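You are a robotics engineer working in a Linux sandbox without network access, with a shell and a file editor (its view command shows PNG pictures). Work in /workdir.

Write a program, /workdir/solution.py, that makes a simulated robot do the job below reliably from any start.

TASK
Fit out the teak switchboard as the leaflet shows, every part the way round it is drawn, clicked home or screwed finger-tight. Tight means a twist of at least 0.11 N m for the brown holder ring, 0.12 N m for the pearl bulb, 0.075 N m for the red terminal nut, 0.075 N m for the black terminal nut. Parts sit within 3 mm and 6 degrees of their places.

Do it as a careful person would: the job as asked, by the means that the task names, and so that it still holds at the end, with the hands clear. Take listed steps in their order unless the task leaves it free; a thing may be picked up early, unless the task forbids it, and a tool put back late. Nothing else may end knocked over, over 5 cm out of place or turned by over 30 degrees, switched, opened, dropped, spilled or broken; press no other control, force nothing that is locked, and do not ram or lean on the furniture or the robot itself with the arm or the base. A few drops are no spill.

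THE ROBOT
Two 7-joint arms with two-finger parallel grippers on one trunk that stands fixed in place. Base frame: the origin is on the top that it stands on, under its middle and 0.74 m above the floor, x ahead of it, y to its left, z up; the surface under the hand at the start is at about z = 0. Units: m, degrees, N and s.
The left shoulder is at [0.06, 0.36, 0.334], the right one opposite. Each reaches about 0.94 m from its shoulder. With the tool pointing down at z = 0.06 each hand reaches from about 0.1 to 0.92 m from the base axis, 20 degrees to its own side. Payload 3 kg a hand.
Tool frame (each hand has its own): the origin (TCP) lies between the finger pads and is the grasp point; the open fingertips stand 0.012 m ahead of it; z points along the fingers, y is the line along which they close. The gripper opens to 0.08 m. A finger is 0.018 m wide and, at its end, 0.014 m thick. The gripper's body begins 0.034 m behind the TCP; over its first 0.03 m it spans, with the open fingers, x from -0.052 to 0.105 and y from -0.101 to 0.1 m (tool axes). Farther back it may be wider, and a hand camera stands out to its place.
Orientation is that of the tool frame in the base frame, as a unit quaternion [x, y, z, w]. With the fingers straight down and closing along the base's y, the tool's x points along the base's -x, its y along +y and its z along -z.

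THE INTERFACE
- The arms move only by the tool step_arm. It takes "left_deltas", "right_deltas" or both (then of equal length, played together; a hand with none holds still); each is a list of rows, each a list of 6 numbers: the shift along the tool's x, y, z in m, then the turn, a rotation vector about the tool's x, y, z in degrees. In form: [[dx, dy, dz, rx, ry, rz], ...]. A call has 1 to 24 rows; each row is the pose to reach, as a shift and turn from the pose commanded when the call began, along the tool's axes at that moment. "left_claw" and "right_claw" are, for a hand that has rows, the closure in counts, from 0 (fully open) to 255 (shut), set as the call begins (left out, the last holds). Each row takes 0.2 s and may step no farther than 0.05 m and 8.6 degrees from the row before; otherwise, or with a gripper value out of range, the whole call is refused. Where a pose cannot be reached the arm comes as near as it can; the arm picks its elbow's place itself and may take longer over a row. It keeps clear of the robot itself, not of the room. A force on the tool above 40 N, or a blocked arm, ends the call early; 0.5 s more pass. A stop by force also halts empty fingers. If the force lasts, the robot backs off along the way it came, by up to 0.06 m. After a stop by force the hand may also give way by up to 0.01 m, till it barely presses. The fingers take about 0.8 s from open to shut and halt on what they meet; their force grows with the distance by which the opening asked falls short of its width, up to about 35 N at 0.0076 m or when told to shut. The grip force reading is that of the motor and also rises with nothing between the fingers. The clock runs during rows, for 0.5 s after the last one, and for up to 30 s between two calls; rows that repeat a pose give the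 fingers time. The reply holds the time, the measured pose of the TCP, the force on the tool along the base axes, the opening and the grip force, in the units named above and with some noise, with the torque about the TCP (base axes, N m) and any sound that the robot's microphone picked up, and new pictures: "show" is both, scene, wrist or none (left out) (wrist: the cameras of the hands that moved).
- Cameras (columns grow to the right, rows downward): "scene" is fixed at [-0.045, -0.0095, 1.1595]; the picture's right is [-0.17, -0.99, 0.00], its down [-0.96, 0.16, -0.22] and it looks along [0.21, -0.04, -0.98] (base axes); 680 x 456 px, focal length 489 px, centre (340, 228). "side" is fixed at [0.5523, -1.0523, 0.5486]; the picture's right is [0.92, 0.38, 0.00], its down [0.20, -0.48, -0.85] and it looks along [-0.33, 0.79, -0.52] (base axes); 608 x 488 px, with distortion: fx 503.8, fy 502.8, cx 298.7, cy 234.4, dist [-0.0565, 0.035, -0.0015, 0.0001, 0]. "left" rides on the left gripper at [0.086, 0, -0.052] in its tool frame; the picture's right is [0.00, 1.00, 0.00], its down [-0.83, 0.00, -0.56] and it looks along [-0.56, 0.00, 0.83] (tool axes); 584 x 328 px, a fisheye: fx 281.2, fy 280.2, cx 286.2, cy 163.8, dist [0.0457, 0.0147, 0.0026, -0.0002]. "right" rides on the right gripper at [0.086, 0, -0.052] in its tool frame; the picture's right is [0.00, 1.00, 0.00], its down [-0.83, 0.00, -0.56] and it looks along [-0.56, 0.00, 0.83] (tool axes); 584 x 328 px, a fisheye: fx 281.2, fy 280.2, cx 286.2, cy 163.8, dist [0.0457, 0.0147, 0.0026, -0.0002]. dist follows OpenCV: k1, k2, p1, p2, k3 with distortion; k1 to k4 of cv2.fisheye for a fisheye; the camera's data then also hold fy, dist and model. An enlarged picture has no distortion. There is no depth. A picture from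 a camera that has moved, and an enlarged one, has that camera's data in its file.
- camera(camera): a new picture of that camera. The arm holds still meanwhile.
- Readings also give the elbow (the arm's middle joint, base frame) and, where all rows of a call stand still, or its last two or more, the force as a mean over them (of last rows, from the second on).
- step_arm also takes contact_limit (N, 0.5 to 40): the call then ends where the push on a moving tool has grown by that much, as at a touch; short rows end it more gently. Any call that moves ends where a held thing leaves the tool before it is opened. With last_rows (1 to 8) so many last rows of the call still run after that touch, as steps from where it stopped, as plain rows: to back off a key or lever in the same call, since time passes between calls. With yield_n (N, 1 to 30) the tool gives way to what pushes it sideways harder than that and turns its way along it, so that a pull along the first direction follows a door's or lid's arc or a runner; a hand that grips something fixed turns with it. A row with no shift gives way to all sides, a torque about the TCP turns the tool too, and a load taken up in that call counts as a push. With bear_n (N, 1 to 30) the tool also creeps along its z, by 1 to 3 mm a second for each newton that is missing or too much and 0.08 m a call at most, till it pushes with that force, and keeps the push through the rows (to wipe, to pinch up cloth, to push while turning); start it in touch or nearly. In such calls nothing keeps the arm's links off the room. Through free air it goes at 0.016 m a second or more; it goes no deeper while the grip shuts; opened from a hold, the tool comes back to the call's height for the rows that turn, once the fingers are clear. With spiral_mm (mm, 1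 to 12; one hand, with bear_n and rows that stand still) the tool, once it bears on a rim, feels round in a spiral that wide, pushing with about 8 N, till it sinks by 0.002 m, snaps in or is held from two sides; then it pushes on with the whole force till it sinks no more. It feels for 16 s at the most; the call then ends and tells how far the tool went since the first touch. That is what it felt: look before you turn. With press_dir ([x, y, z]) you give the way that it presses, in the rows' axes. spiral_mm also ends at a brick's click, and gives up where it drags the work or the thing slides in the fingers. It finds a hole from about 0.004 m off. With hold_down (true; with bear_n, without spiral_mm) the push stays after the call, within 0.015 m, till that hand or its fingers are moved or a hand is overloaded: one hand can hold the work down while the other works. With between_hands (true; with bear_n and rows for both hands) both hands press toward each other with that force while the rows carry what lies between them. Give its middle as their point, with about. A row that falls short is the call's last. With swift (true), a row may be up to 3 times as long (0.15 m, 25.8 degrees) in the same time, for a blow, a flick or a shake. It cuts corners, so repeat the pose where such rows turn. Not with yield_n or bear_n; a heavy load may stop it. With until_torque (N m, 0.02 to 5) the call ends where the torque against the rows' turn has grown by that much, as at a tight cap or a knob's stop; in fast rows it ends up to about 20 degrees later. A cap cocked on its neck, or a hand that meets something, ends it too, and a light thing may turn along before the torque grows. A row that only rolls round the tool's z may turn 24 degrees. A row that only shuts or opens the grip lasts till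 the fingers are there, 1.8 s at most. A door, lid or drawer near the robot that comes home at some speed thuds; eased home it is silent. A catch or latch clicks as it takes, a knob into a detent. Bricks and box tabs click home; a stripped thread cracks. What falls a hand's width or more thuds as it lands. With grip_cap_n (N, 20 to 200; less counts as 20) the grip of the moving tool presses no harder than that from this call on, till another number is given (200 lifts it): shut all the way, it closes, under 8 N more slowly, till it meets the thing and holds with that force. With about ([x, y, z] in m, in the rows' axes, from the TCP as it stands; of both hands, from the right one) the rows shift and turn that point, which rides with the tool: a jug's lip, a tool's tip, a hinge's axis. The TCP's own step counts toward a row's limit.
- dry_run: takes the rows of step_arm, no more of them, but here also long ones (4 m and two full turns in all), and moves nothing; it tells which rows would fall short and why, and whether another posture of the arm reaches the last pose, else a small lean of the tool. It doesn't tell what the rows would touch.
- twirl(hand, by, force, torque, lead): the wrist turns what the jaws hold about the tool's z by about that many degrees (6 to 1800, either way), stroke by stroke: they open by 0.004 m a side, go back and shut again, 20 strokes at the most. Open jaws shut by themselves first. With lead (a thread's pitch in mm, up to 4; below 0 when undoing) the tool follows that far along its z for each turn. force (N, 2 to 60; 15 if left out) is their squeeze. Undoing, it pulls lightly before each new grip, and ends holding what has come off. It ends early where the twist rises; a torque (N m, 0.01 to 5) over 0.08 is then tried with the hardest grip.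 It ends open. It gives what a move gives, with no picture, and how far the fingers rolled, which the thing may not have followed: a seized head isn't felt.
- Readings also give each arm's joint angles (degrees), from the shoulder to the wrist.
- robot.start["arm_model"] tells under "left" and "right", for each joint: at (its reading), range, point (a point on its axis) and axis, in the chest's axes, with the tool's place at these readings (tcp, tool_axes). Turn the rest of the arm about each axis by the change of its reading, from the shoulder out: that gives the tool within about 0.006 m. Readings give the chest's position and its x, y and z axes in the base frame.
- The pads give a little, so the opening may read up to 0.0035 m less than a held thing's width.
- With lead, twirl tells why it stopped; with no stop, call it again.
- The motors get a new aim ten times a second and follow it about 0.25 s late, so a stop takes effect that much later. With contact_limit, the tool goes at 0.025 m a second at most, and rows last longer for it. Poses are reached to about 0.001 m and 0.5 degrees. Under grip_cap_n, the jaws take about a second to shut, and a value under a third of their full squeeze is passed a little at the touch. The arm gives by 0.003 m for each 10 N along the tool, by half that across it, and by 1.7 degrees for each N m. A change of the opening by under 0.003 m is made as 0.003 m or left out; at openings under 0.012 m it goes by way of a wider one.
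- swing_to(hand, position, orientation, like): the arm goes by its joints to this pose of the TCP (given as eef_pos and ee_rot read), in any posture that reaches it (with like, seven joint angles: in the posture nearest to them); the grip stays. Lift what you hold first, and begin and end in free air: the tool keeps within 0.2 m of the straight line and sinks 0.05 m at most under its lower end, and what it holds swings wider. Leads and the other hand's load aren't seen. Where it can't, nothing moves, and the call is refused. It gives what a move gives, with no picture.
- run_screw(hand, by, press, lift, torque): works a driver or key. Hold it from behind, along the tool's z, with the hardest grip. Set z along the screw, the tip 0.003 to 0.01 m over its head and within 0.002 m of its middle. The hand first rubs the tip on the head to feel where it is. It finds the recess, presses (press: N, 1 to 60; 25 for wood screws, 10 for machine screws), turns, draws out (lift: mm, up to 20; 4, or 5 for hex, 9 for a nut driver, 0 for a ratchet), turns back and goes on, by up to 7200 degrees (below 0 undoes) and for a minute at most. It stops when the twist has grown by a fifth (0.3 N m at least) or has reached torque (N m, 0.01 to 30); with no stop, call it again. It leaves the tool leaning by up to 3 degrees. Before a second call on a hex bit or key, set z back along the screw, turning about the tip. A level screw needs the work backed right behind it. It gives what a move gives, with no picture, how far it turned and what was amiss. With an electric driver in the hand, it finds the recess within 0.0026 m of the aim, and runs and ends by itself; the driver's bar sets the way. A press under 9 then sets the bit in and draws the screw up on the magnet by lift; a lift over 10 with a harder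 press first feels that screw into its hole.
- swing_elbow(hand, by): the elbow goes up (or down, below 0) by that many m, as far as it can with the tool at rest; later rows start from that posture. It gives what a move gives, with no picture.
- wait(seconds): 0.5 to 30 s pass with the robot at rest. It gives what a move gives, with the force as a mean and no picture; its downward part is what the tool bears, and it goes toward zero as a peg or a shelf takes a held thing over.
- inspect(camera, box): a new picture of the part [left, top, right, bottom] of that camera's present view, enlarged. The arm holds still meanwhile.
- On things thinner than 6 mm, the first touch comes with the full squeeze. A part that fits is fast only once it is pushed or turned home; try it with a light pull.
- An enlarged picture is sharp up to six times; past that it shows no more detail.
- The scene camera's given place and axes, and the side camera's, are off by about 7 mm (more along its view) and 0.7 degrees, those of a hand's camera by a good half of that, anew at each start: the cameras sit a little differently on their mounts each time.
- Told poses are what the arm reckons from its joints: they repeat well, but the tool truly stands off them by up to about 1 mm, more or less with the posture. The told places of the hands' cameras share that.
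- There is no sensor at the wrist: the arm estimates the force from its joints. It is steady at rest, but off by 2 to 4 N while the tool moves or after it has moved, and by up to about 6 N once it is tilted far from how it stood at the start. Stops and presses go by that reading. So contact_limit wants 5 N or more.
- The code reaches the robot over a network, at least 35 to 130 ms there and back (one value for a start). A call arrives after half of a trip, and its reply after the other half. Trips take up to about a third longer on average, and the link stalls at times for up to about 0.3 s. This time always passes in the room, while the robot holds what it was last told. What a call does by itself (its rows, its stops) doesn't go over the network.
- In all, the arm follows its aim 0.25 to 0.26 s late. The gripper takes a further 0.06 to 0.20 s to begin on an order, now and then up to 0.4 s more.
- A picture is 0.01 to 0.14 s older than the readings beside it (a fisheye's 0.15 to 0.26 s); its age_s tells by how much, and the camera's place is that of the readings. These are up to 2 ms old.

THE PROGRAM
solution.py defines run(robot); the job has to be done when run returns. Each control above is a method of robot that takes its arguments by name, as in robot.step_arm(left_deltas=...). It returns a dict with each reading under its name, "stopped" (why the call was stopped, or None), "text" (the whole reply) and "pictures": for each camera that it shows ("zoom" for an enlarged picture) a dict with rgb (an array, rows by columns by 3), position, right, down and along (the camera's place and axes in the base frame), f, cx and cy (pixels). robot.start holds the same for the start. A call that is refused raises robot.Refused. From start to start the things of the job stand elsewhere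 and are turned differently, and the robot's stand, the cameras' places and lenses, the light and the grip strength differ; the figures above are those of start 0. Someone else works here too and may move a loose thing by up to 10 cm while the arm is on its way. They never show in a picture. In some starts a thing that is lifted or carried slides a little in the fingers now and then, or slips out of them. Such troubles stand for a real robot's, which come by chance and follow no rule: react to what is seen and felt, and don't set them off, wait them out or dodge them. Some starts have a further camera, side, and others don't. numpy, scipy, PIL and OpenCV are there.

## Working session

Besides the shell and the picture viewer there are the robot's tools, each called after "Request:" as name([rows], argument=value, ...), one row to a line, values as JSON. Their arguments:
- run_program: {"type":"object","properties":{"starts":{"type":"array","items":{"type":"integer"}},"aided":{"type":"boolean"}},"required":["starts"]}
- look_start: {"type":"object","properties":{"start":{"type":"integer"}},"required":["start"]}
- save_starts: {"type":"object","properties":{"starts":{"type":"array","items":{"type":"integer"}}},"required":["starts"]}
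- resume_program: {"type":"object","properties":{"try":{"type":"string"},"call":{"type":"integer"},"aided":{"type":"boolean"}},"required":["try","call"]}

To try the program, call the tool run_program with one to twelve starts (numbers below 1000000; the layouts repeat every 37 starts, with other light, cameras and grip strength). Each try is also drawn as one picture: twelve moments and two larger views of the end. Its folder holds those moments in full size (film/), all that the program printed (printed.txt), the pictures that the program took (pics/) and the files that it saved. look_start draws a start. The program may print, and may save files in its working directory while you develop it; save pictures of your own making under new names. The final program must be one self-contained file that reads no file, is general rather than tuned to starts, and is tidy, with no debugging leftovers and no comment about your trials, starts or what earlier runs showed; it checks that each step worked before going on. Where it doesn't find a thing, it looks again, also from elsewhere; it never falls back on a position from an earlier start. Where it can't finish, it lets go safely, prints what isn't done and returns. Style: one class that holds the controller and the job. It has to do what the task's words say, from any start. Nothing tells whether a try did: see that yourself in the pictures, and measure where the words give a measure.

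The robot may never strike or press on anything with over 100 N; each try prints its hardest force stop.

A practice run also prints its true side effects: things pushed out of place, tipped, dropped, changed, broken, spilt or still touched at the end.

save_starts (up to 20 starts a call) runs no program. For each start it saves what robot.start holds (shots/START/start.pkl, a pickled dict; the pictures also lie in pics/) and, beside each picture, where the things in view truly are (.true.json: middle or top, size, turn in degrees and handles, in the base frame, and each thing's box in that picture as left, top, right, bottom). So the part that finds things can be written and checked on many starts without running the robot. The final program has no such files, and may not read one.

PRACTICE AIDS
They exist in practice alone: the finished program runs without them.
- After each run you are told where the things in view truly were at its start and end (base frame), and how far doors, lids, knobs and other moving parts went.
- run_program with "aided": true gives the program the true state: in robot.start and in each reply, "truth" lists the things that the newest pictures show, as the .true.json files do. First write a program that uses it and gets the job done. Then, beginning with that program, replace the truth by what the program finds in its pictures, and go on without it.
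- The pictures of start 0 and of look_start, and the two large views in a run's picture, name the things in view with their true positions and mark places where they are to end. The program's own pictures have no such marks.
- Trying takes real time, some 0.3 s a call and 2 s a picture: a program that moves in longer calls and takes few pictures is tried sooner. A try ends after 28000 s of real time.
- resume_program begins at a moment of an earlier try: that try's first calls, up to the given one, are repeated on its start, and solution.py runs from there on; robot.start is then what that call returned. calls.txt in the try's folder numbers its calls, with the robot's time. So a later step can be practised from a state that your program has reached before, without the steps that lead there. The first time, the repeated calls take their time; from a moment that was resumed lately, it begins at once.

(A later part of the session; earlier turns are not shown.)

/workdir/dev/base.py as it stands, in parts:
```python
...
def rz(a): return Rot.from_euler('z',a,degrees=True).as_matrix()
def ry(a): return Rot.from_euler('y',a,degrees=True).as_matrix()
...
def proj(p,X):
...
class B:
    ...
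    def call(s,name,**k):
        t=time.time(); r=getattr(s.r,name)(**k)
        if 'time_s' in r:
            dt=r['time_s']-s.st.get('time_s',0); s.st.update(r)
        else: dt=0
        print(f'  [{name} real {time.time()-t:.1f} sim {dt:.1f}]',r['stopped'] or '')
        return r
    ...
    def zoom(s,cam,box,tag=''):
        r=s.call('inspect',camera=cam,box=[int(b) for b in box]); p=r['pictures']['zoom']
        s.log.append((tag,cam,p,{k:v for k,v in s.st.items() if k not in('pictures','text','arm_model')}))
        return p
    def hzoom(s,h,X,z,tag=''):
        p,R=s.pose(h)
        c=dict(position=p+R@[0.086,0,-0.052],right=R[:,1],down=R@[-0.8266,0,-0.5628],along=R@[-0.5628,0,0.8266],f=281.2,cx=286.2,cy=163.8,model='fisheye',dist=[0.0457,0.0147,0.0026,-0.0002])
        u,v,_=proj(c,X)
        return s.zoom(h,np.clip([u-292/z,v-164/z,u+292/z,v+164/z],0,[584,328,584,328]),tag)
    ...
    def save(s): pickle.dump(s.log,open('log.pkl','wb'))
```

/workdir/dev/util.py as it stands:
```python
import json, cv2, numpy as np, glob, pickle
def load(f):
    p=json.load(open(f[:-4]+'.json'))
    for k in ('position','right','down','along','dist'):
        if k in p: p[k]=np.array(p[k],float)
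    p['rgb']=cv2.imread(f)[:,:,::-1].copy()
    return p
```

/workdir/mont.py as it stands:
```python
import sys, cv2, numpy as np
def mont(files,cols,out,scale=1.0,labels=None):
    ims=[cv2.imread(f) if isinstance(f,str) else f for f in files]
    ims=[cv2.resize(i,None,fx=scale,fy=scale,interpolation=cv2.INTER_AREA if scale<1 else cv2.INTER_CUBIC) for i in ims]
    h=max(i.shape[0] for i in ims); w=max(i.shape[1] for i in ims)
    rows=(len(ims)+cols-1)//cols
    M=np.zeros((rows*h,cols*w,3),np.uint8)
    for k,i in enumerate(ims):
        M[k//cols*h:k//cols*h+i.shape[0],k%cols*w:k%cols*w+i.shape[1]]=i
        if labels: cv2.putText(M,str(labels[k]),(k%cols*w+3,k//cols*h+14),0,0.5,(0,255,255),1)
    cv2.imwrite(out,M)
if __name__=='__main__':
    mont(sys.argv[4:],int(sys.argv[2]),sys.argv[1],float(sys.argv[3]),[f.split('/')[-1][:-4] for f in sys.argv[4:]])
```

View /workdir/v/a.png

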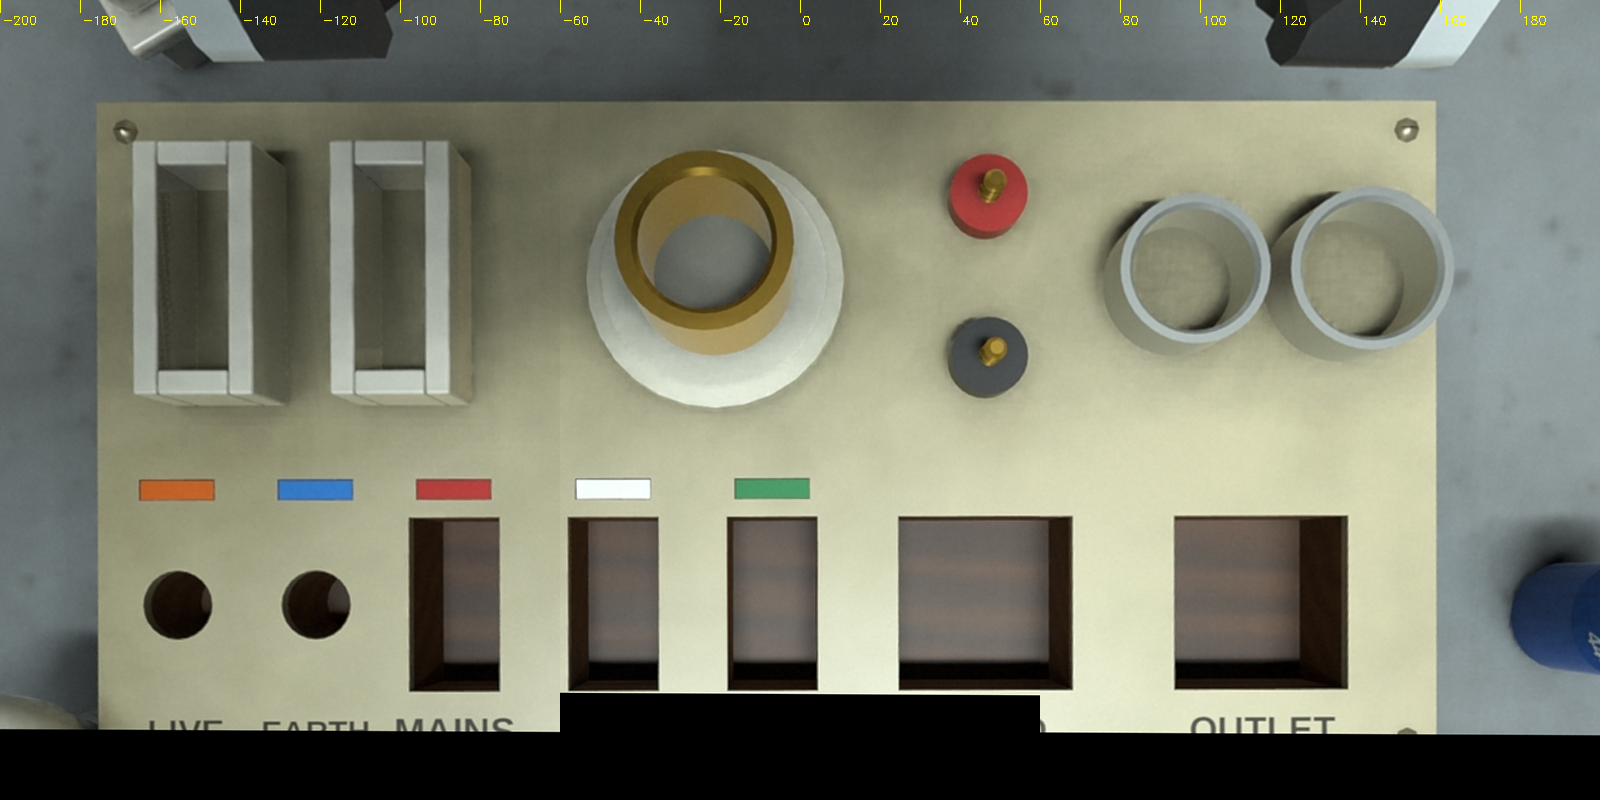

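```bash
cd /workdir; mkdir -p src; cat > src/a_geometry.py <<'E'
"""Fit out the test switchboard with two arms.

Lengths are metres and angles degrees, except in the shape tables, which are in millimetres.
Poses are 4 x 4 matrices. The board's frame has its origin in the middle of its face plate,
x along the row of switches, y toward the leaflet and z up. A part's frame has its origin under
its foot and the board's axes when it sits the way round that the leaflet draws it.
"""
import itertools
from types import SimpleNamespace as Record

import cv2
import numpy as np
from scipy.spatial import ConvexHull
from scipy.spatial.transform import Rotation

MM = 0.001
HANDS = ("left", "right")


# ---------------------------------------------------------------- poses

def shift(x=0.0, y=0.0, z=0.0):
    pose = np.eye(4)
    pose[:3, 3] = x, y, z
    return pose


def turn(x=0.0, y=0.0, z=0.0):
    """The turn about a rotation vector given in degrees."""
    pose = np.eye(4)
    pose[:3, :3] = cv2.Rodrigues(np.radians([float(x), float(y), float(z)]))[0]
    return pose


def inverse(pose):
    back = np.eye(4)
    back[:3, :3] = pose[:3, :3].T
    back[:3, 3] = -pose[:3, 3] @ pose[:3, :3]
    return back


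def carry(pose, points):
    return np.asarray(points) @ pose[:3, :3].T + pose[:3, 3]


def rotation_vector(pose):
    return Rotation.from_matrix(pose[:3, :3]).as_rotvec(degrees=True)


def heading(pose):
    return np.degrees(np.arctan2(pose[1, 0], pose[0, 0]))


def lean(pose):
    """The angle between a frame's z axis and the vertical."""
    return np.degrees(np.arccos(np.clip(pose[2, 2], -1, 1)))


def wrap(angle, period=360.0):
    return (angle + period / 2) % period - period / 2


def unit(vectors):
    vectors = np.asarray(vectors, float)
    return vectors / (np.linalg.norm(vectors, axis=-1, keepdims=True) + 1e-12)


def about(point, motion):
    """A motion whose turn is centred on the given point."""
    return shift(*point) @ motion @ shift(*-np.asarray(point))


# ---------------------------------------------------------------- shapes

def section(z, width, length=None, radius=None, at=(0, 0)):
    """Corners of a level outline: a circle, or a rectangle with rounded corners."""
    if length is None:
        length, radius = width, width / 2
    radius = radius or 0.0
    steps = 1 if radius == 0 else 3 if radius < 2.2 else 5 if radius < 6 else 9
    corners = []
    for quarter, (sx, sy) in enumerate(((1, 1), (-1, 1), (-1, -1), (1, -1))):
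        for angle in np.radians(90 * quarter + np.linspace(0, 90, steps)):
            corners.append((at[0] + sx * (width / 2 - radius) + radius * np.cos(angle),
                            at[1] + sy * (length / 2 - radius) + radius * np.sin(angle), z))
    corners = np.array(corners) * MM
    return corners[np.linalg.norm(corners - np.roll(corners, 1, 0), axis=1) > 1e-7]


def solid(colour, *sections):
    """The convex body spanned by some outlines."""
    corners = np.vstack(sections)
    planes = np.unique(ConvexHull(corners).equations.round(6), axis=0)
    middle = (corners.min(0) + corners.max(0)) / 2
    return Record(colour=colour, corners=corners, planes=planes, middle=middle,
                  radius=np.linalg.norm(corners - middle, axis=1).max())


def prism(colour, bottom, top, width, length=None, radius=None, at=(0, 0)):
    return solid(colour, section(bottom, width, length, radius, at), section(top, width, length, radius, at))


def pillow(colour, bottom, top, width, length, radius):
    """A box with all its edges rounded."""
    sections = []
    for angle in np.radians((0, 45, 90)):
        inset, rise = radius * (1 - np.cos(angle)), radius * (1 - np.sin(angle))
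        for z in (bottom + rise, top - rise):
            sections.append(section(z, width - 2 * inset, length - 2 * inset, round(radius - inset, 6)))
    return solid(colour, *sections)


def lathe(colour, *profile, at=(0, 0)):
    """A round body from pairs of height and diameter."""
    return solid(colour, *(section(z, diameter, at=at) for z, diameter in profile))


def mark(colour, corners):
    """An outline that shows on an upper face; its colour, if any, fills it."""
    return Record(colour=colour, corners=corners)


def shape(solids, marks=(), **facts):
    corners = np.vstack([body.corners for body in solids])
    middle = (corners.min(0) + corners.max(0)) / 2
    return Record(solids=list(solids), marks=list(marks), corners=corners, middle=middle,
                  radius=np.linalg.norm(corners - middle, axis=1).max(), **facts)
E
cat > src/c_edges.py <<'E'
# ---------------------------------------------------------------- fitting shapes to edges

def picture_pose(picture):
    """The pose of a camera as the robot tells it."""
    u, _, vt = np.linalg.svd(np.column_stack([picture["right"], picture["down"], picture["along"]]))
    pose = shift(*picture["position"])
    pose[:3, :3] = u @ vt
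    return pose


def make_view(picture):
    """A picture without distortion, ready for measuring in."""
    rgb = cv2.GaussianBlur(np.asarray(picture["rgb"], np.float32), (0, 0), 0.8)
    told = picture_pose(picture)
    return Record(rgb=rgb, f=picture["f"], centre=np.array([picture["cx"], picture["cy"]]) - 0.5,
                  size=np.array(rgb.shape[1::-1]), told=told, pose=told, blockers=[])


def project(view, points):
    """Pixels of points that are given in the camera's frame."""
    return points[..., :2] / np.maximum(points[..., 2:], 1e-3) * view.f + view.centre


def sample(image, pixels):
    pixels = np.asarray(pixels, np.float32)
    return cv2.remap(image, pixels[..., 0], pixels[..., 1], cv2.INTER_LINEAR, borderMode=cv2.BORDER_REPLICATE)


def hidden(points, eye, body, grow=-0.15 * MM):
    """Which points a convex body hides from the eye, all in the body's frame."""
    rays = eye - points
    along = np.clip(((body.middle - points) * rays).sum(1) / (rays * rays).sum(1), 0, 1)
    near = np.linalg.norm(points + along[:, None] * rays - body.middle, axis=1) < body.radius + 2 * max(grow, 0)
    outside = points[near] @ body.planes[:, :3].T + body.planes[:, 3] - grow
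    slope = rays[near] @ body.planes[:, :3].T
    slope[np.abs(slope) < 1e-12] = 1e-12
    crossing = -outside / slope
    near[near] = np.where(slope < 0, crossing, 0).max(1, initial=0) < np.where(slope > 0, crossing, 1).min(1, initial=1)
    return near


def beads(corners, spacing):
    """Evenly spaced points on a closed polygon, and its direction at each."""
    sides = np.roll(corners, -1, 0) - corners
    lengths = np.linalg.norm(sides, axis=1)
    ends = np.cumsum(lengths)
    count = max(8, int(ends[-1] / spacing))
    way = (np.arange(count) + 0.5) * ends[-1] / count
    side = np.searchsorted(ends, way)
    direction = unit(sides[side])
    return corners[side] + direction * (way - ends[side] + lengths[side])[:, None], direction


def outline(view, form, seen, spacing):
    """Visible edge points of a shape whose pose in the camera's frame is `seen`.

    Returns the points in the shape's frame, their pixels and the edges' normals in the picture.
    """
    eye = inverse(seen)[:3, 3]
    loops = [spot.corners for spot in form.marks if unit(eye - spot.corners[0])[2] > 0.15]
    for body in form.solids:
        if body.colour:
            pixels = project(view, carry(seen, body.corners)).astype(np.float32)
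            loops.append(body.corners[cv2.convexHull(pixels, returnPoints=False)[:, 0]])
    points, directions = map(np.vstack, zip(*(beads(loop, spacing) for loop in loops)))
    ahead = carry(seen, points)
    pixels = project(view, ahead)
    keep = (pixels > 3).all(1) & (pixels < view.size - 4).all(1) & (ahead[:, 2] > 0.02)
    for body in form.solids:
        keep[keep] = ~hidden(points[keep], eye, body)
    for body, pose in view.blockers:
        back = inverse(pose)
        keep[keep] = ~hidden(carry(back, ahead[keep]), back[:3, 3], body, grow=1.0 * MM)
    along = unit(project(view, carry(seen, points + 1e-4 * directions)) - pixels)
    return points[keep], pixels[keep], np.column_stack([along[keep, 1], -along[keep, 0]])


def find_edges(view, pixels, normals, reach):
    """The offset along each normal of the likeliest edge within reach, and its contrast."""
    steps = np.arange(-np.ceil(reach) - 2, np.ceil(reach) + 3)
    line = pixels[:, None] + steps[None, :, None] * normals[:, None]
    beside = normals[:, None, ::-1] * (1, -1)
    profile = sum(sample(view.rgb, line + side * beside) for side in (-2, 0, 2)) / 3
    slope = np.linalg.norm(profile[:, 2:] - profile[:, :-2], axis=2)
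    contrast = slope / (profile[:, 1:-1].mean(2) + 40)
    peak = (slope[:, 1:-1] >= slope[:, :-2]) & (slope[:, 1:-1] > slope[:, 2:])
    merit = peak * np.sqrt(np.minimum(contrast[:, 1:-1], 0.6)) * np.exp(-0.5 * (steps[2:-2] / reach) ** 2)
    best = merit.argmax(1) + 1
    rows = np.arange(len(best))
    before, top, after = (slope[rows, best + k] for k in (-1, 0, 1))
    fraction = np.clip(0.5 * (before - after) / np.minimum(before - 2 * top + after, -1e-6), -0.5, 0.5)
    return steps[best + 1] + fraction, contrast[rows, best] * (merit.max(1) > 0)


def fit_edges(views, form, place, spreads, reaches, spacing=1.2 * MM, start=None):
    """Adjust the numbers of `place` until the shape's edges lie on those of the pictures.

    place(numbers, view) is the shape's pose in that camera's frame; spreads say how far each
    number may plausibly be from zero. Returns the numbers and the share of edge points that fit.
    """
    spreads = np.asarray(spreads, float)
    numbers = np.zeros(len(spreads)) if start is None else np.array(start, float)
    support = 0.0
    for reach in reaches:
        matches = []
        for view in views:
            seen = place(numbers, view)
            points, pixels, normals = outline(view, form, seen, spacing)
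            if len(points):
                span = max(2.0, reach * view.f / np.median(carry(seen, points)[:, 2]))
                offsets, contrast = find_edges(view, pixels, normals, span)
                matches.append(Record(view=view, points=points, normals=normals, contrast=contrast,
                                      goals=pixels + offsets[:, None] * normals, span=np.full(len(points), span)))
        if sum(len(match.points) for match in matches) < 12:
            return numbers, 0.0

        def misfit(trial):
            return np.concatenate([
                ((project(m.view, carry(place(trial, m.view), m.points)) - m.goals) * m.normals).sum(1)
                for m in matches])

        contrast = np.concatenate([match.contrast for match in matches])
        span = np.concatenate([match.span for match in matches])
        errors = misfit(numbers)
        slopes = np.column_stack([(misfit(numbers + 1e-3 * step) - errors) / 1e-3 for step in np.diag(spreads)])
        change = np.zeros(len(spreads))
        for scale in (0.6, 0.4, 0.3, 0.25):
            weights = np.clip(contrast / 0.15, 0, 1) ** 2 / (1 + ((errors + slopes @ change) / (scale * span)) ** 2) ** 2
            weighted = slopes.T * (weights / span ** 2)
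            change = -np.linalg.solve(weighted @ slopes + np.eye(len(spreads)), weighted @ errors + numbers / spreads)
        numbers = numbers + change * spreads
        support = np.mean((np.abs(errors + slopes @ change) < 0.5 * span) * np.clip((contrast - 0.03) / 0.05, 0, 1))
    return numbers, support
E
cat > dev/fitboard.py <<'E'
import sys; sys.path.insert(0,'dev')
from util import *
exec(open('src/a_geometry.py').read()); exec(open('src/c_edges.py').read())
from scipy.optimize import least_squares
fs=sorted(glob.glob('runs/006_start6/pics/*zoom.png'))[:20]+sorted(glob.glob('runs/005_start6/pics/*zoom.png'))
views=[make_view(load(f)) for f in fs]
# name: z,w,l,x,y
L=dict(plate=[0,320,160,0,0],p1=[0,16.4,None,-141,-40],p2=[0,16.4,None,-108,-40],s1=[0,21.4,41.4,-75,-40],s2=[0,21.4,41.4,-37,-40],s3=[0,21.4,41.4,1,-40],
 reg=[0,41.4,41.4,52,-40],out=[0,41.4,41.4,118,-40])
for i,x in enumerate((-141,-108,-75,-37,1)): L[f'l{i}']=[0,18,5,x,-12.5]
def sec(v): return section(v[0],v[1],v[2],None,(v[3],v[4]))
form=shape([prism(None,-40,0,320,160)],[mark(None,sec(v)) for v in L.values()])
B0=shift(0.380,0.068,0.04)@turn(z=-90)
def Bp(n): return shift(*n[:3])@B0@turn(z=n[3])
def place(n,v): return inverse(v.told@shift(*n[4:7])@turn(*n[7:10]))@Bp(n)
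n,s=fit_edges(views,form,place,[.01,.01,.01,2,.005,.005,.005,.5,.5,.5],np.array([8,8,6,4,3,2,1,1,.6])*MM,3*MM)
print(n.round(4),s,Bp(n)[:3,3])
for v in views:
    T=place(n,v)
    m,s=fit_edges([v],form,lambda m,v:T@shift(*m[:3])@turn(*m[3:]),[.001]*3+[.1]*3,[.001,.0006,.0005],2*MM)
    print((m*[1e3,1e3,1e3,1,1,1]).round(2),round(s,2)); v.seen=T@shift(*m[:3])@turn(*m[3:])
pickle.dump(n,open('dev/cal6_left.pkl','wb'))
L.update(f1o=[20,26,56,-128,38],f1i=[20,15.4,45.4,-128,38],f2o=[20,26,56,-84,38],f2i=[20,15.4,45.4,-84,38],ho=[32,38,None,-12,38],hi=[32,28,None,-12,38],hb=[3,61,None,-12,38],
 c1o=[18,33,None,97,36],c1i=[18,28.4,None,97,36],c2o=[18,36,None,138,36],c2i=[18,31.4,None,138,36],r=[5,18,None,52,56],b=[5,18,None,52,18],rt=[17,5,None,52,56],bt=[17,5,None,52,18])
def pts(v):
    if v[2] is None:
        a=np.linspace(0,2*np.pi,60,endpoint=False); P=np.c_[v[3]+v[1]/2*np.cos(a),v[4]+v[1]/2*np.sin(a),0*a+v[0]]; D=np.c_[-np.sin(a),np.cos(a),0*a]
        return P*MM,D
    c=sec(v); t=np.linspace(.1,.9,15)[:,None]
    return np.vstack([c[i]*(1-t)+c[(i+1)%4]*t for i in range(4)]),np.vstack([unit(c[(i+1)%4]-c[i])+0*t for i in range(4)])
for k,v in L.items():
    idx=[i for i in range(5) if v[i] is not None]
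    for reach in (1.5,1.5,1,1,.6,.6):
        P,D=pts(v); M=[]
        for w in views:
            if w.f<400: continue
            uv=project(w,carry(w.seen,P)); al=unit(project(w,carry(w.seen,P+1e-4*D))-uv); N=np.c_[al[:,1],-al[:,0]]
            ok=(uv>5).all(1)&(uv<578).all(1)
            o,c=find_edges(w,uv,N,max(1.5,reach*MM*w.f/carry(w.seen,P)[0,2])); ok&=c>0.1
            M.append((w,ok,uv+o[:,None]*N,N))
        def res(x):
            u=list(v)
            for i,a in zip(idx,x): u[i]=a
            P,_=pts(u)
            return np.concatenate([((project(w,carry(w.seen,P))-G)*N).sum(1)[ok] for w,ok,G,N in M])
        r=least_squares(res,[v[i] for i in idx],loss='cauchy',f_scale=reach*0.7)
        for i,a in zip(idx,r.x): v[i]=a
    print(k,[None if a is None else round(float(a),2) for a in v],np.median(abs(r.fun)).round(2),len(r.fun))
T=[]
for w in [views[i] for i in (1,2,3,13,14,15)]:
    im=cv2.resize(w.rgb.astype('u1'),None,fx=2,fy=2,interpolation=cv2.INTER_CUBIC)
    for v in L.values():
        for q in project(w,carry(w.seen,pts(v)[0])): cv2.circle(im,tuple(((q*2+.5)*16).astype(int)),14,(255,0,255),-1,cv2.LINE_AA,4)
    T.append(im[400:1000,:,::-1])
from importlib import import_module; sys.path.insert(0,'.'); from mont import mont
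mont(T[1:2]+T[3:],2,'v/a.png',0.85)
E
time python3 dev/fitboard.py
```

```text
[-4.000e-04  2.500e-03  1.200e-03  0.000e+00  3.300e-03  4.000e-04
 -1.000e-04  1.109e-01 -1.985e-01  1.106e-01] 0.92908156 [0.37957523 0.07054389 0.04124922]
[-0.01  0.02  0.05  0.06 -0.03 -0.02] 0.93
[-0.11  0.19  0.03 -0.   -0.01  0.02] 0.97
[-0.03  0.12  0.21 -0.03  0.01 -0.02] 0.89
[-0.11  0.44 -0.12 -0.01 -0.03 -0.02] 0.86
[ 0.12  0.1   0.05  0.01 -0.03  0.01] 0.99
[ 0.04  0.03  0.27 -0.02 -0.01 -0.  ] 0.97
[ 0.15  0.1   0.06 -0.01 -0.02 -0.  ] 0.96
[ 0.08  0.06 -0.02 -0.   -0.03 -0.01] 0.97
[-0.01 -0.08 -0.1  -0.02  0.02 -0.02] 0.99
[ 0.01  0.04 -0.45 -0.01  0.02  0.  ] 1.0
[-0.01 -0.08 -0.04 -0.03  0.03  0.  ] 0.98
[-0.02 -0.07 -0.02 -0.02  0.01  0.  ] 0.97
[ 0.04 -0.18  0.01  0.01 -0.    0.03] 0.85
[-0.2  -0.19  0.06 -0.04 -0.01  0.01] 0.95
[-0.17  0.24 -0.34 -0.03 -0.    0.01] 0.76
[-0.18  0.15 -0.28 -0.02 -0.05 -0.01] 0.79
[ 0.11 -0.15 -0.41 -0.03 -0.    0.03] 0.98
[ 0.11 -0.31 -0.5  -0.07 -0.02  0.01] 0.96
[ 0.33 -0.2  -0.77 -0.03 -0.03  0.  ] 0.97
[ 0.08 -0.21 -0.69 -0.02 -0.01  0.01] 0.96
[ 0.01 -0.15  0.1   0.06  0.   -0.02] 0.96
[ 0.04  0.09  0.1   0.01  0.01 -0.01] 0.83
[ 0.08  0.15  0.1   0.01  0.01 -0.01] 0.86
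[ 0.14  0.14  0.15  0.02 -0.02 -0.02] 0.91
[-0.05  0.06  0.2   0.   -0.01  0.02] 0.99
[-0.04 -0.02  0.2  -0.01 -0.01 -0.01] 0.98
[-0.02 -0.04  0.16 -0.01  0.    0.  ] 0.98
[ 0.03 -0.01  0.16 -0.01 -0.01 -0.  ] 0.99
[-0.03 -0.1   0.15  0.02  0.   -0.01] 0.94
[ 0.02 -0.04  0.09  0.01 -0.    0.  ] 1.0
[ 0.05 -0.07  0.15  0.01  0.01 -0.01] 0.97
[ 0.05 -0.06  0.22  0.    0.   -0.02] 0.93
[ 0.04  0.11  0.03  0.   -0.01 -0.  ] 0.98
[ 0.03 -0.02 -0.14 -0.02 -0.01 -0.  ] 0.97
[ 0.03 -0.01 -0.1  -0.02 -0.01 -0.01] 0.98
[ 0.07 -0.01 -0.13 -0.01 -0.   -0.02] 0.99
[-0.2   0.28  0.16 -0.    0.02  0.01] 0.99
[-0.28  0.2   0.21 -0.02  0.03  0.02] 0.97
[-0.27  0.1   0.22 -0.02  0.05  0.02] 0.97
plate [-0.04, 320.02, 160.05, 0.0, -0.02] 0.05 668
p1 [0.01, 16.18, None, -140.97, -40.01] 0.15 577
p2 [0.0, 16.16, None, -107.97, -39.99] 0.11 787
s1 [-0.02, 21.57, 41.52, -74.96, -39.99] 0.08 915
s2 [-0.06, 21.58, 41.5, -36.98, -40.0] 0.08 1088
s3 [-0.06, 21.56, 41.49, 1.01, -39.99] 0.08 1167
reg [-0.01, 41.55, 41.5, 51.99, -39.97] 0.08 1148
out [0.07, 41.58, 41.48, 117.93, -39.98] 0.07 846
l0 [0.18, 18.07, 5.04, -141.02, -12.5] 0.06 585
l1 [0.2, 17.96, 4.93, -107.98, -12.51] 0.07 881
l2 [0.2, 17.94, 4.95, -74.98, -12.51] 0.06 1011
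l3 [0.17, 17.28, 4.33, -36.91, -12.62] 0.07 1259
l4 [0.2, 18.01, 5.02, 1.0, -12.49] 0.06 1331
f1o [15.62, 26.51, 57.78, -127.99, 41.86] 0.13 499
f1i [20.69, 15.61, 47.94, -128.05, 38.04] 0.32 247
f2o [15.69, 26.42, 57.78, -83.97, 41.84] 0.15 720
f2i [15.62, 16.09, 51.23, -84.0, 38.59] 0.12 992
ho [33.88, 36.87, None, -12.01, 36.0] 0.08 1200
hi [32.69, 27.67, None, -12.01, 36.02] 0.14 1186
hb [5.94, 59.84, None, -12.0, 35.99] 0.1 1058
c1o [14.17, 31.66, None, 98.04, 36.38] 0.53 886
c1i [14.05, 29.53, None, 96.91, 36.03] 0.14 882
c2o [13.67, 34.59, None, 136.67, 37.36] 0.61 623
c2i [14.03, 32.56, None, 136.95, 36.02] 0.14 611
r [5.89, 17.94, None, 51.96, 55.98] 0.1 1234
b [5.95, 17.93, None, 51.97, 17.98] 0.11 1083
rt [13.43, 4.98, None, 51.99, 56.02] 0.54 1173
bt [13.5, 5.0, None, 51.93, 18.02] 0.41 1200
real	0m8.034s
user	0m7.820s
sys	0m0.297s
```

View /workdir/v/a.png

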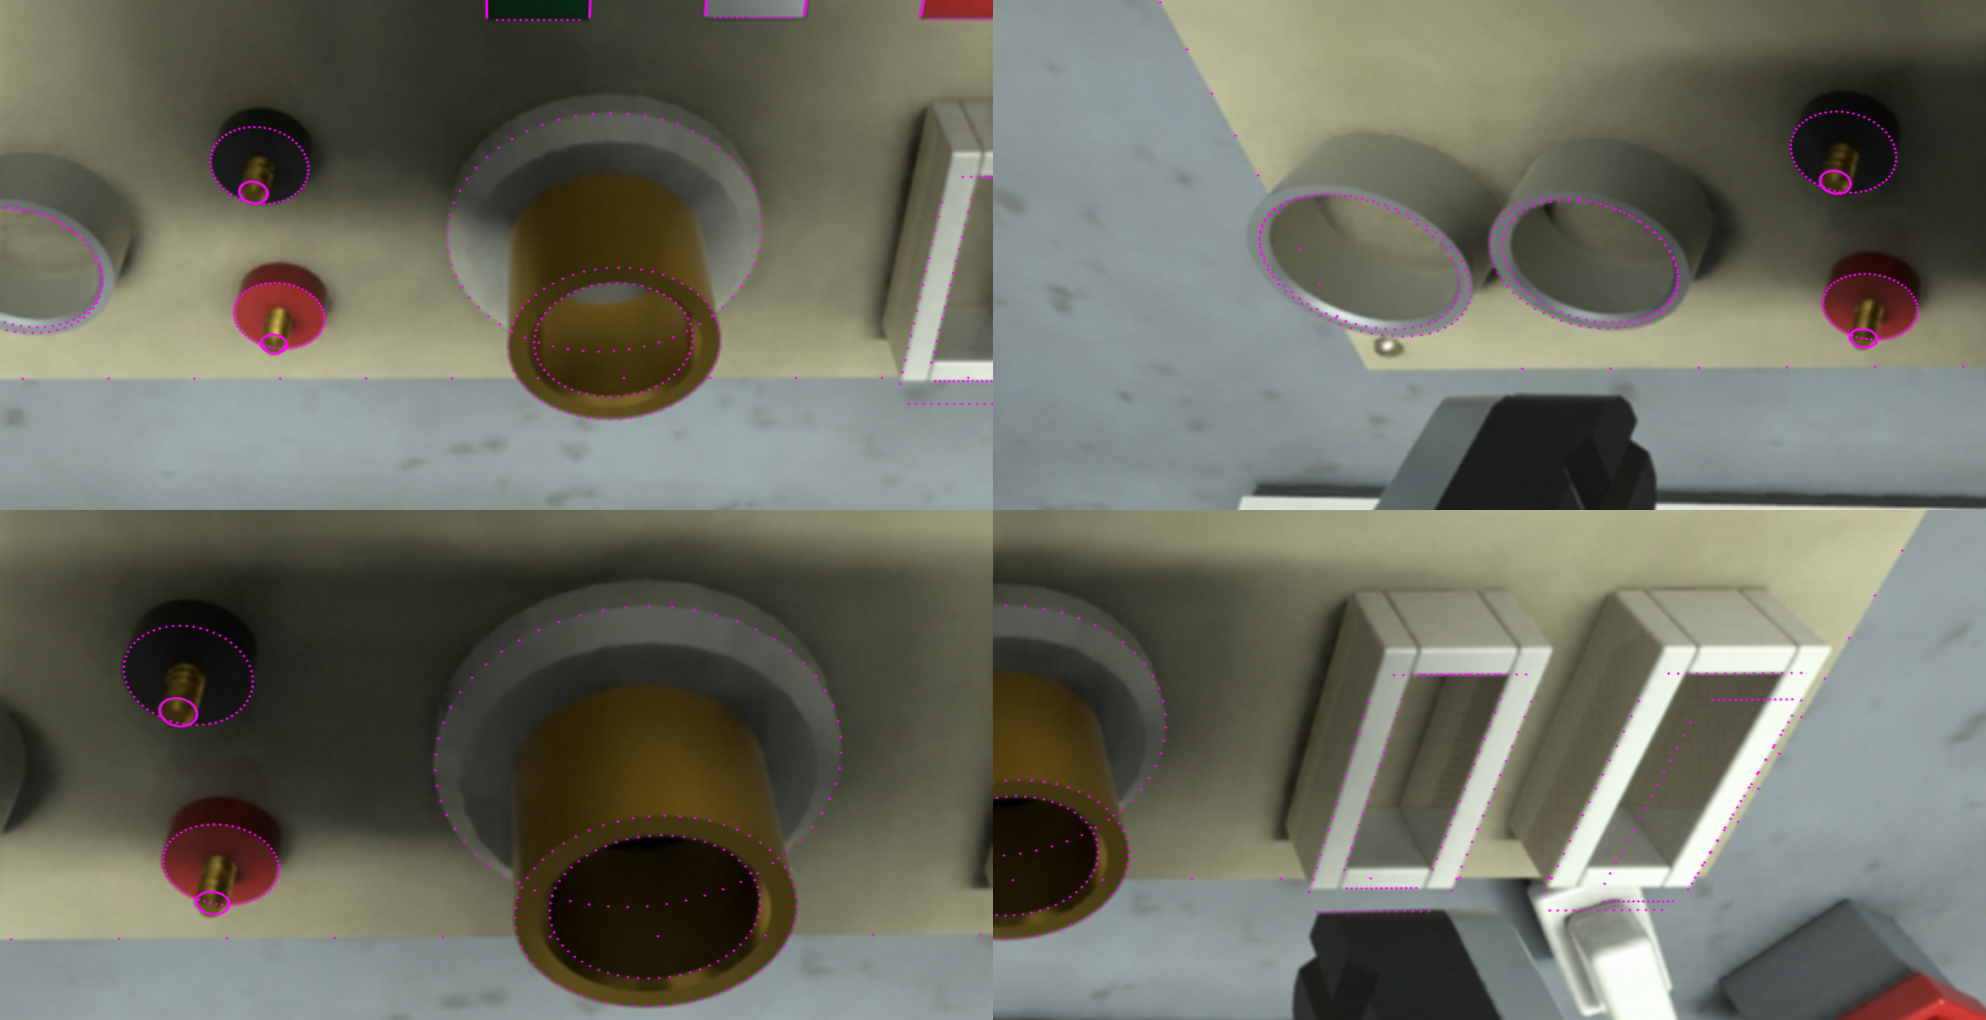

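```bash
cd /workdir; sed -i 's/f1o=\[20,26,56,-128,38\],f1i=\[20,15.4,45.4,-128,38\],f2o=\[20,26,56,-84,38\],f2i=\[20,15.4,45.4,-84,38\]/f1o=[16,26.4,56.4,-128,36],f1i=[16,16.2,46.2,-128,36],f2o=[16,26.4,56.4,-84,36],f2i=[16,16.2,46.2,-84,36]/; s/c1o=\[18,33,/c1o=[14,33.6,/; s/c2o=\[18,36,None,138/c2o=[14,36.6,None,137/' dev/fitboard.py; python3 dev/fitboard.py | grep -E '^(f|c)'; python3 -c "
from mont import *
mont([f'shots/{i}/pics/000_side.png' for i in (1,3,5,9,13,22)],3,'v/m1.png',0.9,(1,3,5,9,13,22))
"
```

```text
f1o [15.6, 26.52, 56.56, -128.0, 35.91] 0.13 634
f1i [15.67, 16.04, 45.88, -127.93, 35.9] 0.11 647
f2o [15.65, 26.43, 56.56, -83.98, 35.9] 0.14 989
f2i [15.58, 16.08, 45.9, -84.01, 35.94] 0.12 990
c1o [13.96, 33.81, None, 96.98, 35.99] 0.08 917
c1i [14.05, 29.53, None, 96.91, 36.03] 0.14 882
c2o [13.95, 36.81, None, 136.97, 35.99] 0.09 603
c2i [14.03, 32.56, None, 136.95, 36.02] 0.14 611
```

View /workdir/v/m1.png

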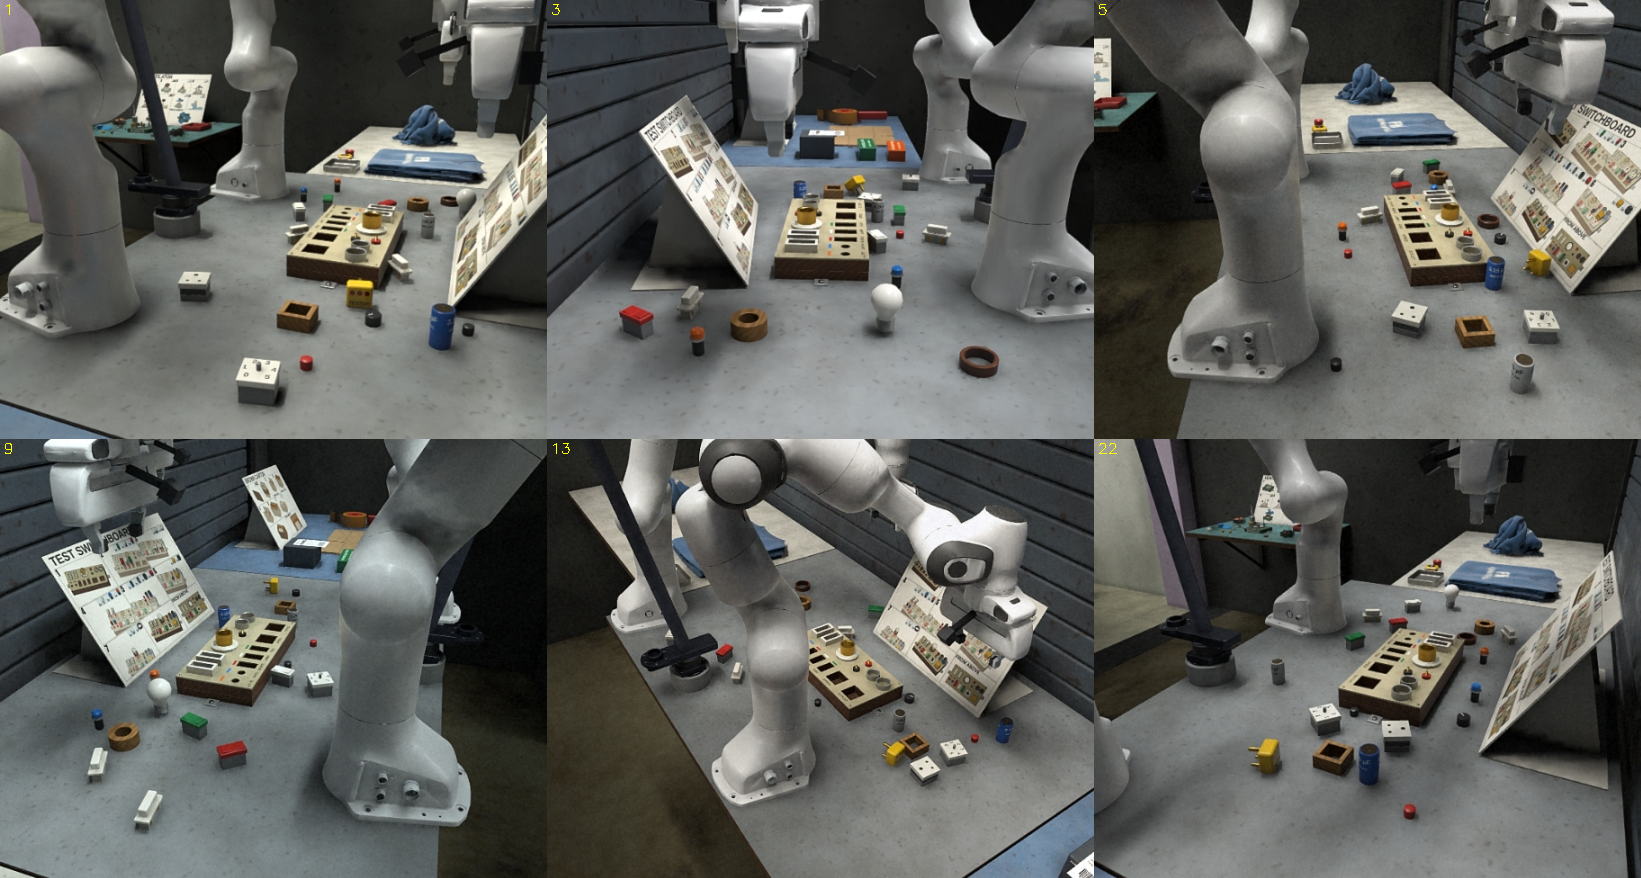

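```bash
cd /workdir; cat > src/e_arm.py <<'E'
# ---------------------------------------------------------------- the arms

DOWN = turn(y=180)                      # the tool pointing down, its camera toward the robot


def read_arm(model, chest):
    """An arm's joints in the base frame."""
    tool = shift(*(np.array(model["tcp"]) + chest))
    tool[:3, :3] = np.array(model["tool_axes"]).T
    points = np.array(model["point"]) + chest
    return Record(at=np.array(model["at"]), limits=np.array(model["range"]), points=points,
                  axes=unit(model["axis"]), tool=tool, shoulder=points[0], sense=np.sign(model["axis"][0][2]))


def forward(arm, joints):
    """Tool poses, joint points and joint axes for rows of joint angles."""
    angles = np.radians(np.atleast_2d(joints) - arm.at)
    chain = np.tile(np.eye(4), (len(angles), 1, 1))
    points, axes = [], []
    for point, axis, angle in zip(arm.points, arm.axes, angles.T):
        points.append(chain[:, :3, :3] @ point + chain[:, :3, 3])
        axes.append(chain[:, :3, :3] @ axis)
        cross = np.cross(np.eye(3), axis)
        link = np.tile(np.eye(4), (len(angles), 1, 1))
        link[:, :3, :3] += np.sin(angle)[:, None, None] * cross + (1 - np.cos(angle))[:, None, None] * (cross @ cross)
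        link[:, :3, 3] = point - link[:, :3, :3] @ point
        chain = chain @ link
    return chain @ arm.tool, np.stack(points, 1), np.stack(axes, 1)


def solve_arm(arm, tools, seed=None):
    """Joint angles with the elbow up for each tool pose, and whether they reach it."""
    tools = np.asarray(tools).reshape(-1, 4, 4)
    if seed is None:
        flange = tools[:, :3, 3] - 0.2 * tools[:, :3, 2] - arm.shoulder
        azimuth = np.degrees(np.arctan2(flange[:, 1], flange[:, 0]))
        roll = np.degrees(np.arctan2(-tools[:, 0, 1] - tools[:, 1, 0], tools[:, 1, 1] - tools[:, 0, 0]))
        joints = np.tile([0.0, 20.0, 0.0, 125.0, 0.0, 40.0, 0.0], (len(tools), 1))
        middle = arm.limits[6].mean()
        joints[:, 0] = arm.sense * azimuth
        joints[:, 6] = middle + wrap(arm.sense * (azimuth - roll) - middle)
    else:
        joints = np.tile(np.asarray(seed, float), (len(tools), 1))
    for step in range(16):
        reached, points, axes = forward(arm, joints)
        error = np.hstack([tools[:, :3, 3] - reached[:, :3, 3],
                           0.15 * np.cross(reached[:, :3, :3], tools[:, :3, :3], axis=1).sum(2)])
        slopes = np.concatenate([np.cross(axes, reached[:, None, :3, 3] - points), 0.3 * axes], 2)
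        upright = np.diag([0, 0, 0.004, 0, 0.001, 0, 0]) * (step < 11)
        pull = slopes @ error[:, :, None] - (np.radians(joints) @ upright)[:, :, None]
        change = np.degrees(np.linalg.solve(slopes @ slopes.transpose(0, 2, 1) + upright + 1e-4 * np.eye(7), pull))[..., 0]
        change *= 25 / np.maximum(25, np.abs(change).max(1, keepdims=True))
        joints = np.clip(joints + change, *arm.limits.T)
    return joints, np.linalg.norm(error, axis=1) < 1 * MM
E
cat >> dev/base.py <<'E'
    def T(s,h):
        p,R=s.pose(h); T=np.eye(4); T[:3,:3]=R; T[:3,3]=p; return T
    def arm(s,h): return read_arm(s.r.start['arm_model'][h],np.array([0,0,0.334]))
    def swing(s,h,T):
        q,ok=solve_arm(s.arm(h),T)
        try: r=s.call('swing_to',hand=h,position=list(T[:3,3]),orientation=list(Rot.from_matrix(T[:3,:3]).as_quat()),like=list(q[0]))
        except s.r.Refused as e:
            print('REFUSED',e,q.round(),ok); return None
        E=inverse(T)@s.T(h)
        print(h,'swung',T[:3,3].round(3),ok,q[0].round(),s.st[h+'_joint angles'],(E[:3,3]*1e3).round(1),rotation_vector(E).round(2))
        return r
    def viewT(s,X,dist,R):
        T=np.eye(4); T[:3,:3]=R; T[:3,3]=np.array(X)-R@[-0.5628,0,0.8266]*dist-R@[0.086,0,-0.052]; return T
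E
cat src/a_geometry.py src/e_arm.py dev/base.py > solution.py; cat >> solution.py <<'E'
def run(robot):
    b=B(robot)
    T=robot.start['truth']
    park=lambda sg: shift(0.06+0.38*0.5,sg*(0.36+0.38*0.866),0.38)@turn(z=60*sg)@DOWN
    if abs(T[0]['centre'][0]-0.541)>0.002:
        b.swing('left',park(1))
        for yaw in (0,90,-60):
            b.swing('right',shift(0.42,-0.5,0.14)@turn(z=yaw)@DOWN)
            u,v,z=proj(robot.start['pictures']['side'],[0.42,-0.5,0.21])
            b.zoom('side',np.clip([u-130,v-104,u+130,v+104],0,[608,488]*2),'hand')
        for c in (0,100,200,255):
            r=b.call('step_arm',right_deltas=[[0]*6],right_claw=c); print(r['text'])
            b.zoom('right',[130,150,450,328],'fingers')
        for yaw in (0,45,90,135,170):
          for tilt in (0,15,30):
            # at the side of the base, where the table is free
            b.swing('right',shift(0.36,-0.36,0.16)@turn(y=tilt)@turn(z=yaw)@DOWN)
            for z in (0.02,0.12):
              T0=b.T('right'); rows=[]
              for rr in np.arange(0.30,0.09,-0.01):
                rows.append(list(carry(inverse(T0),[0.06+rr,-0.36,z]))+[0,0,0])
              r=robot.dry_run(right_deltas=rows); print('DRY',yaw,tilt,z,r['text'][:330], list(r.keys()) if yaw==0 and tilt==0 else '')
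        b.save(); return
    C=np.array([0.38,0.07,0.04])
    for h,o,sg in (('left','right',1),('right','left',-1)):
        b.swing(o,park(-sg))
        if h=='right':
          for yaw,tilt,dist in [(0,25,0.26),(-30,0,0.26),(70,0,0.2),(150,0,0.3)]:
            b.swing(h,b.viewT(C,dist,rz(yaw)@ry(tilt)@DOWN[:3,:3]))
            p=b.hzoom(h,C,1.5,'board')
        for t in T:
            c=np.array(t['centre'])
            if (c[1]>0.05)!=(h=='left'): continue
            if t['name'] in('white switch module','orange pilot light','green switch module') or np.hypot(c[1]-0.36*sg,c[0]-0.06)<0.25: continue
            a0=np.degrees(np.arctan2(c[1]-0.36*sg,c[0]-0.06))
            for yaw,tilt in ((-120*sg,20),(70*sg,-15)):
                if b.swing(h,b.viewT(c,0.25,rz(a0+yaw)@ry(tilt)@DOWN[:3,:3])): b.hzoom(h,c,6 if 'bulb' not in t['name'] else 5,t['name'])
        if h=='right':
            for c,n in (([0.335,-0.14,0.025],'blue cap'),([0.375,-0.24,0.015],'square')):
                for yaw,tilt in ((120,20),(-30,-15)):
                    if b.swing(h,b.viewT(c,0.25,rz(yaw)@ry(tilt)@DOWN[:3,:3])): b.hzoom(h,c,5,n)
            c=[0.236, -0.349, 0.022]
            for yaw,tilt in ((175,-5),(130,-20)):
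                if b.swing(h,b.viewT(c,0.3,rz(yaw)@ry(tilt)@DOWN[:3,:3])): b.hzoom(h,c,7,'speed regulator')
        b.save()
    b.swing('right',shift(0.4,-0.2,0.3)@DOWN)
    D=DOWN[:3,:3]
    r=b.view('right',[0.60,-0.08,0.03],0.25,D)
    b.hzoom('right',[0.585,-0.10,0.03],3.5,'leaf')
    r=b.view('right',[0.60,0.05,0.03],0.25,D)
    b.hzoom('right',[0.59,0.05,0.03],3.5,'leaf')
    b.hzoom('right',[0.59,0.07,0.03],6,'leaf')
    b.swing('right',park(-1))
    b.zoom('scene',[310,35,367,75],'leaf')
    b.call('camera',camera='scene')
    b.save()
E
```

```text
(no output)
```

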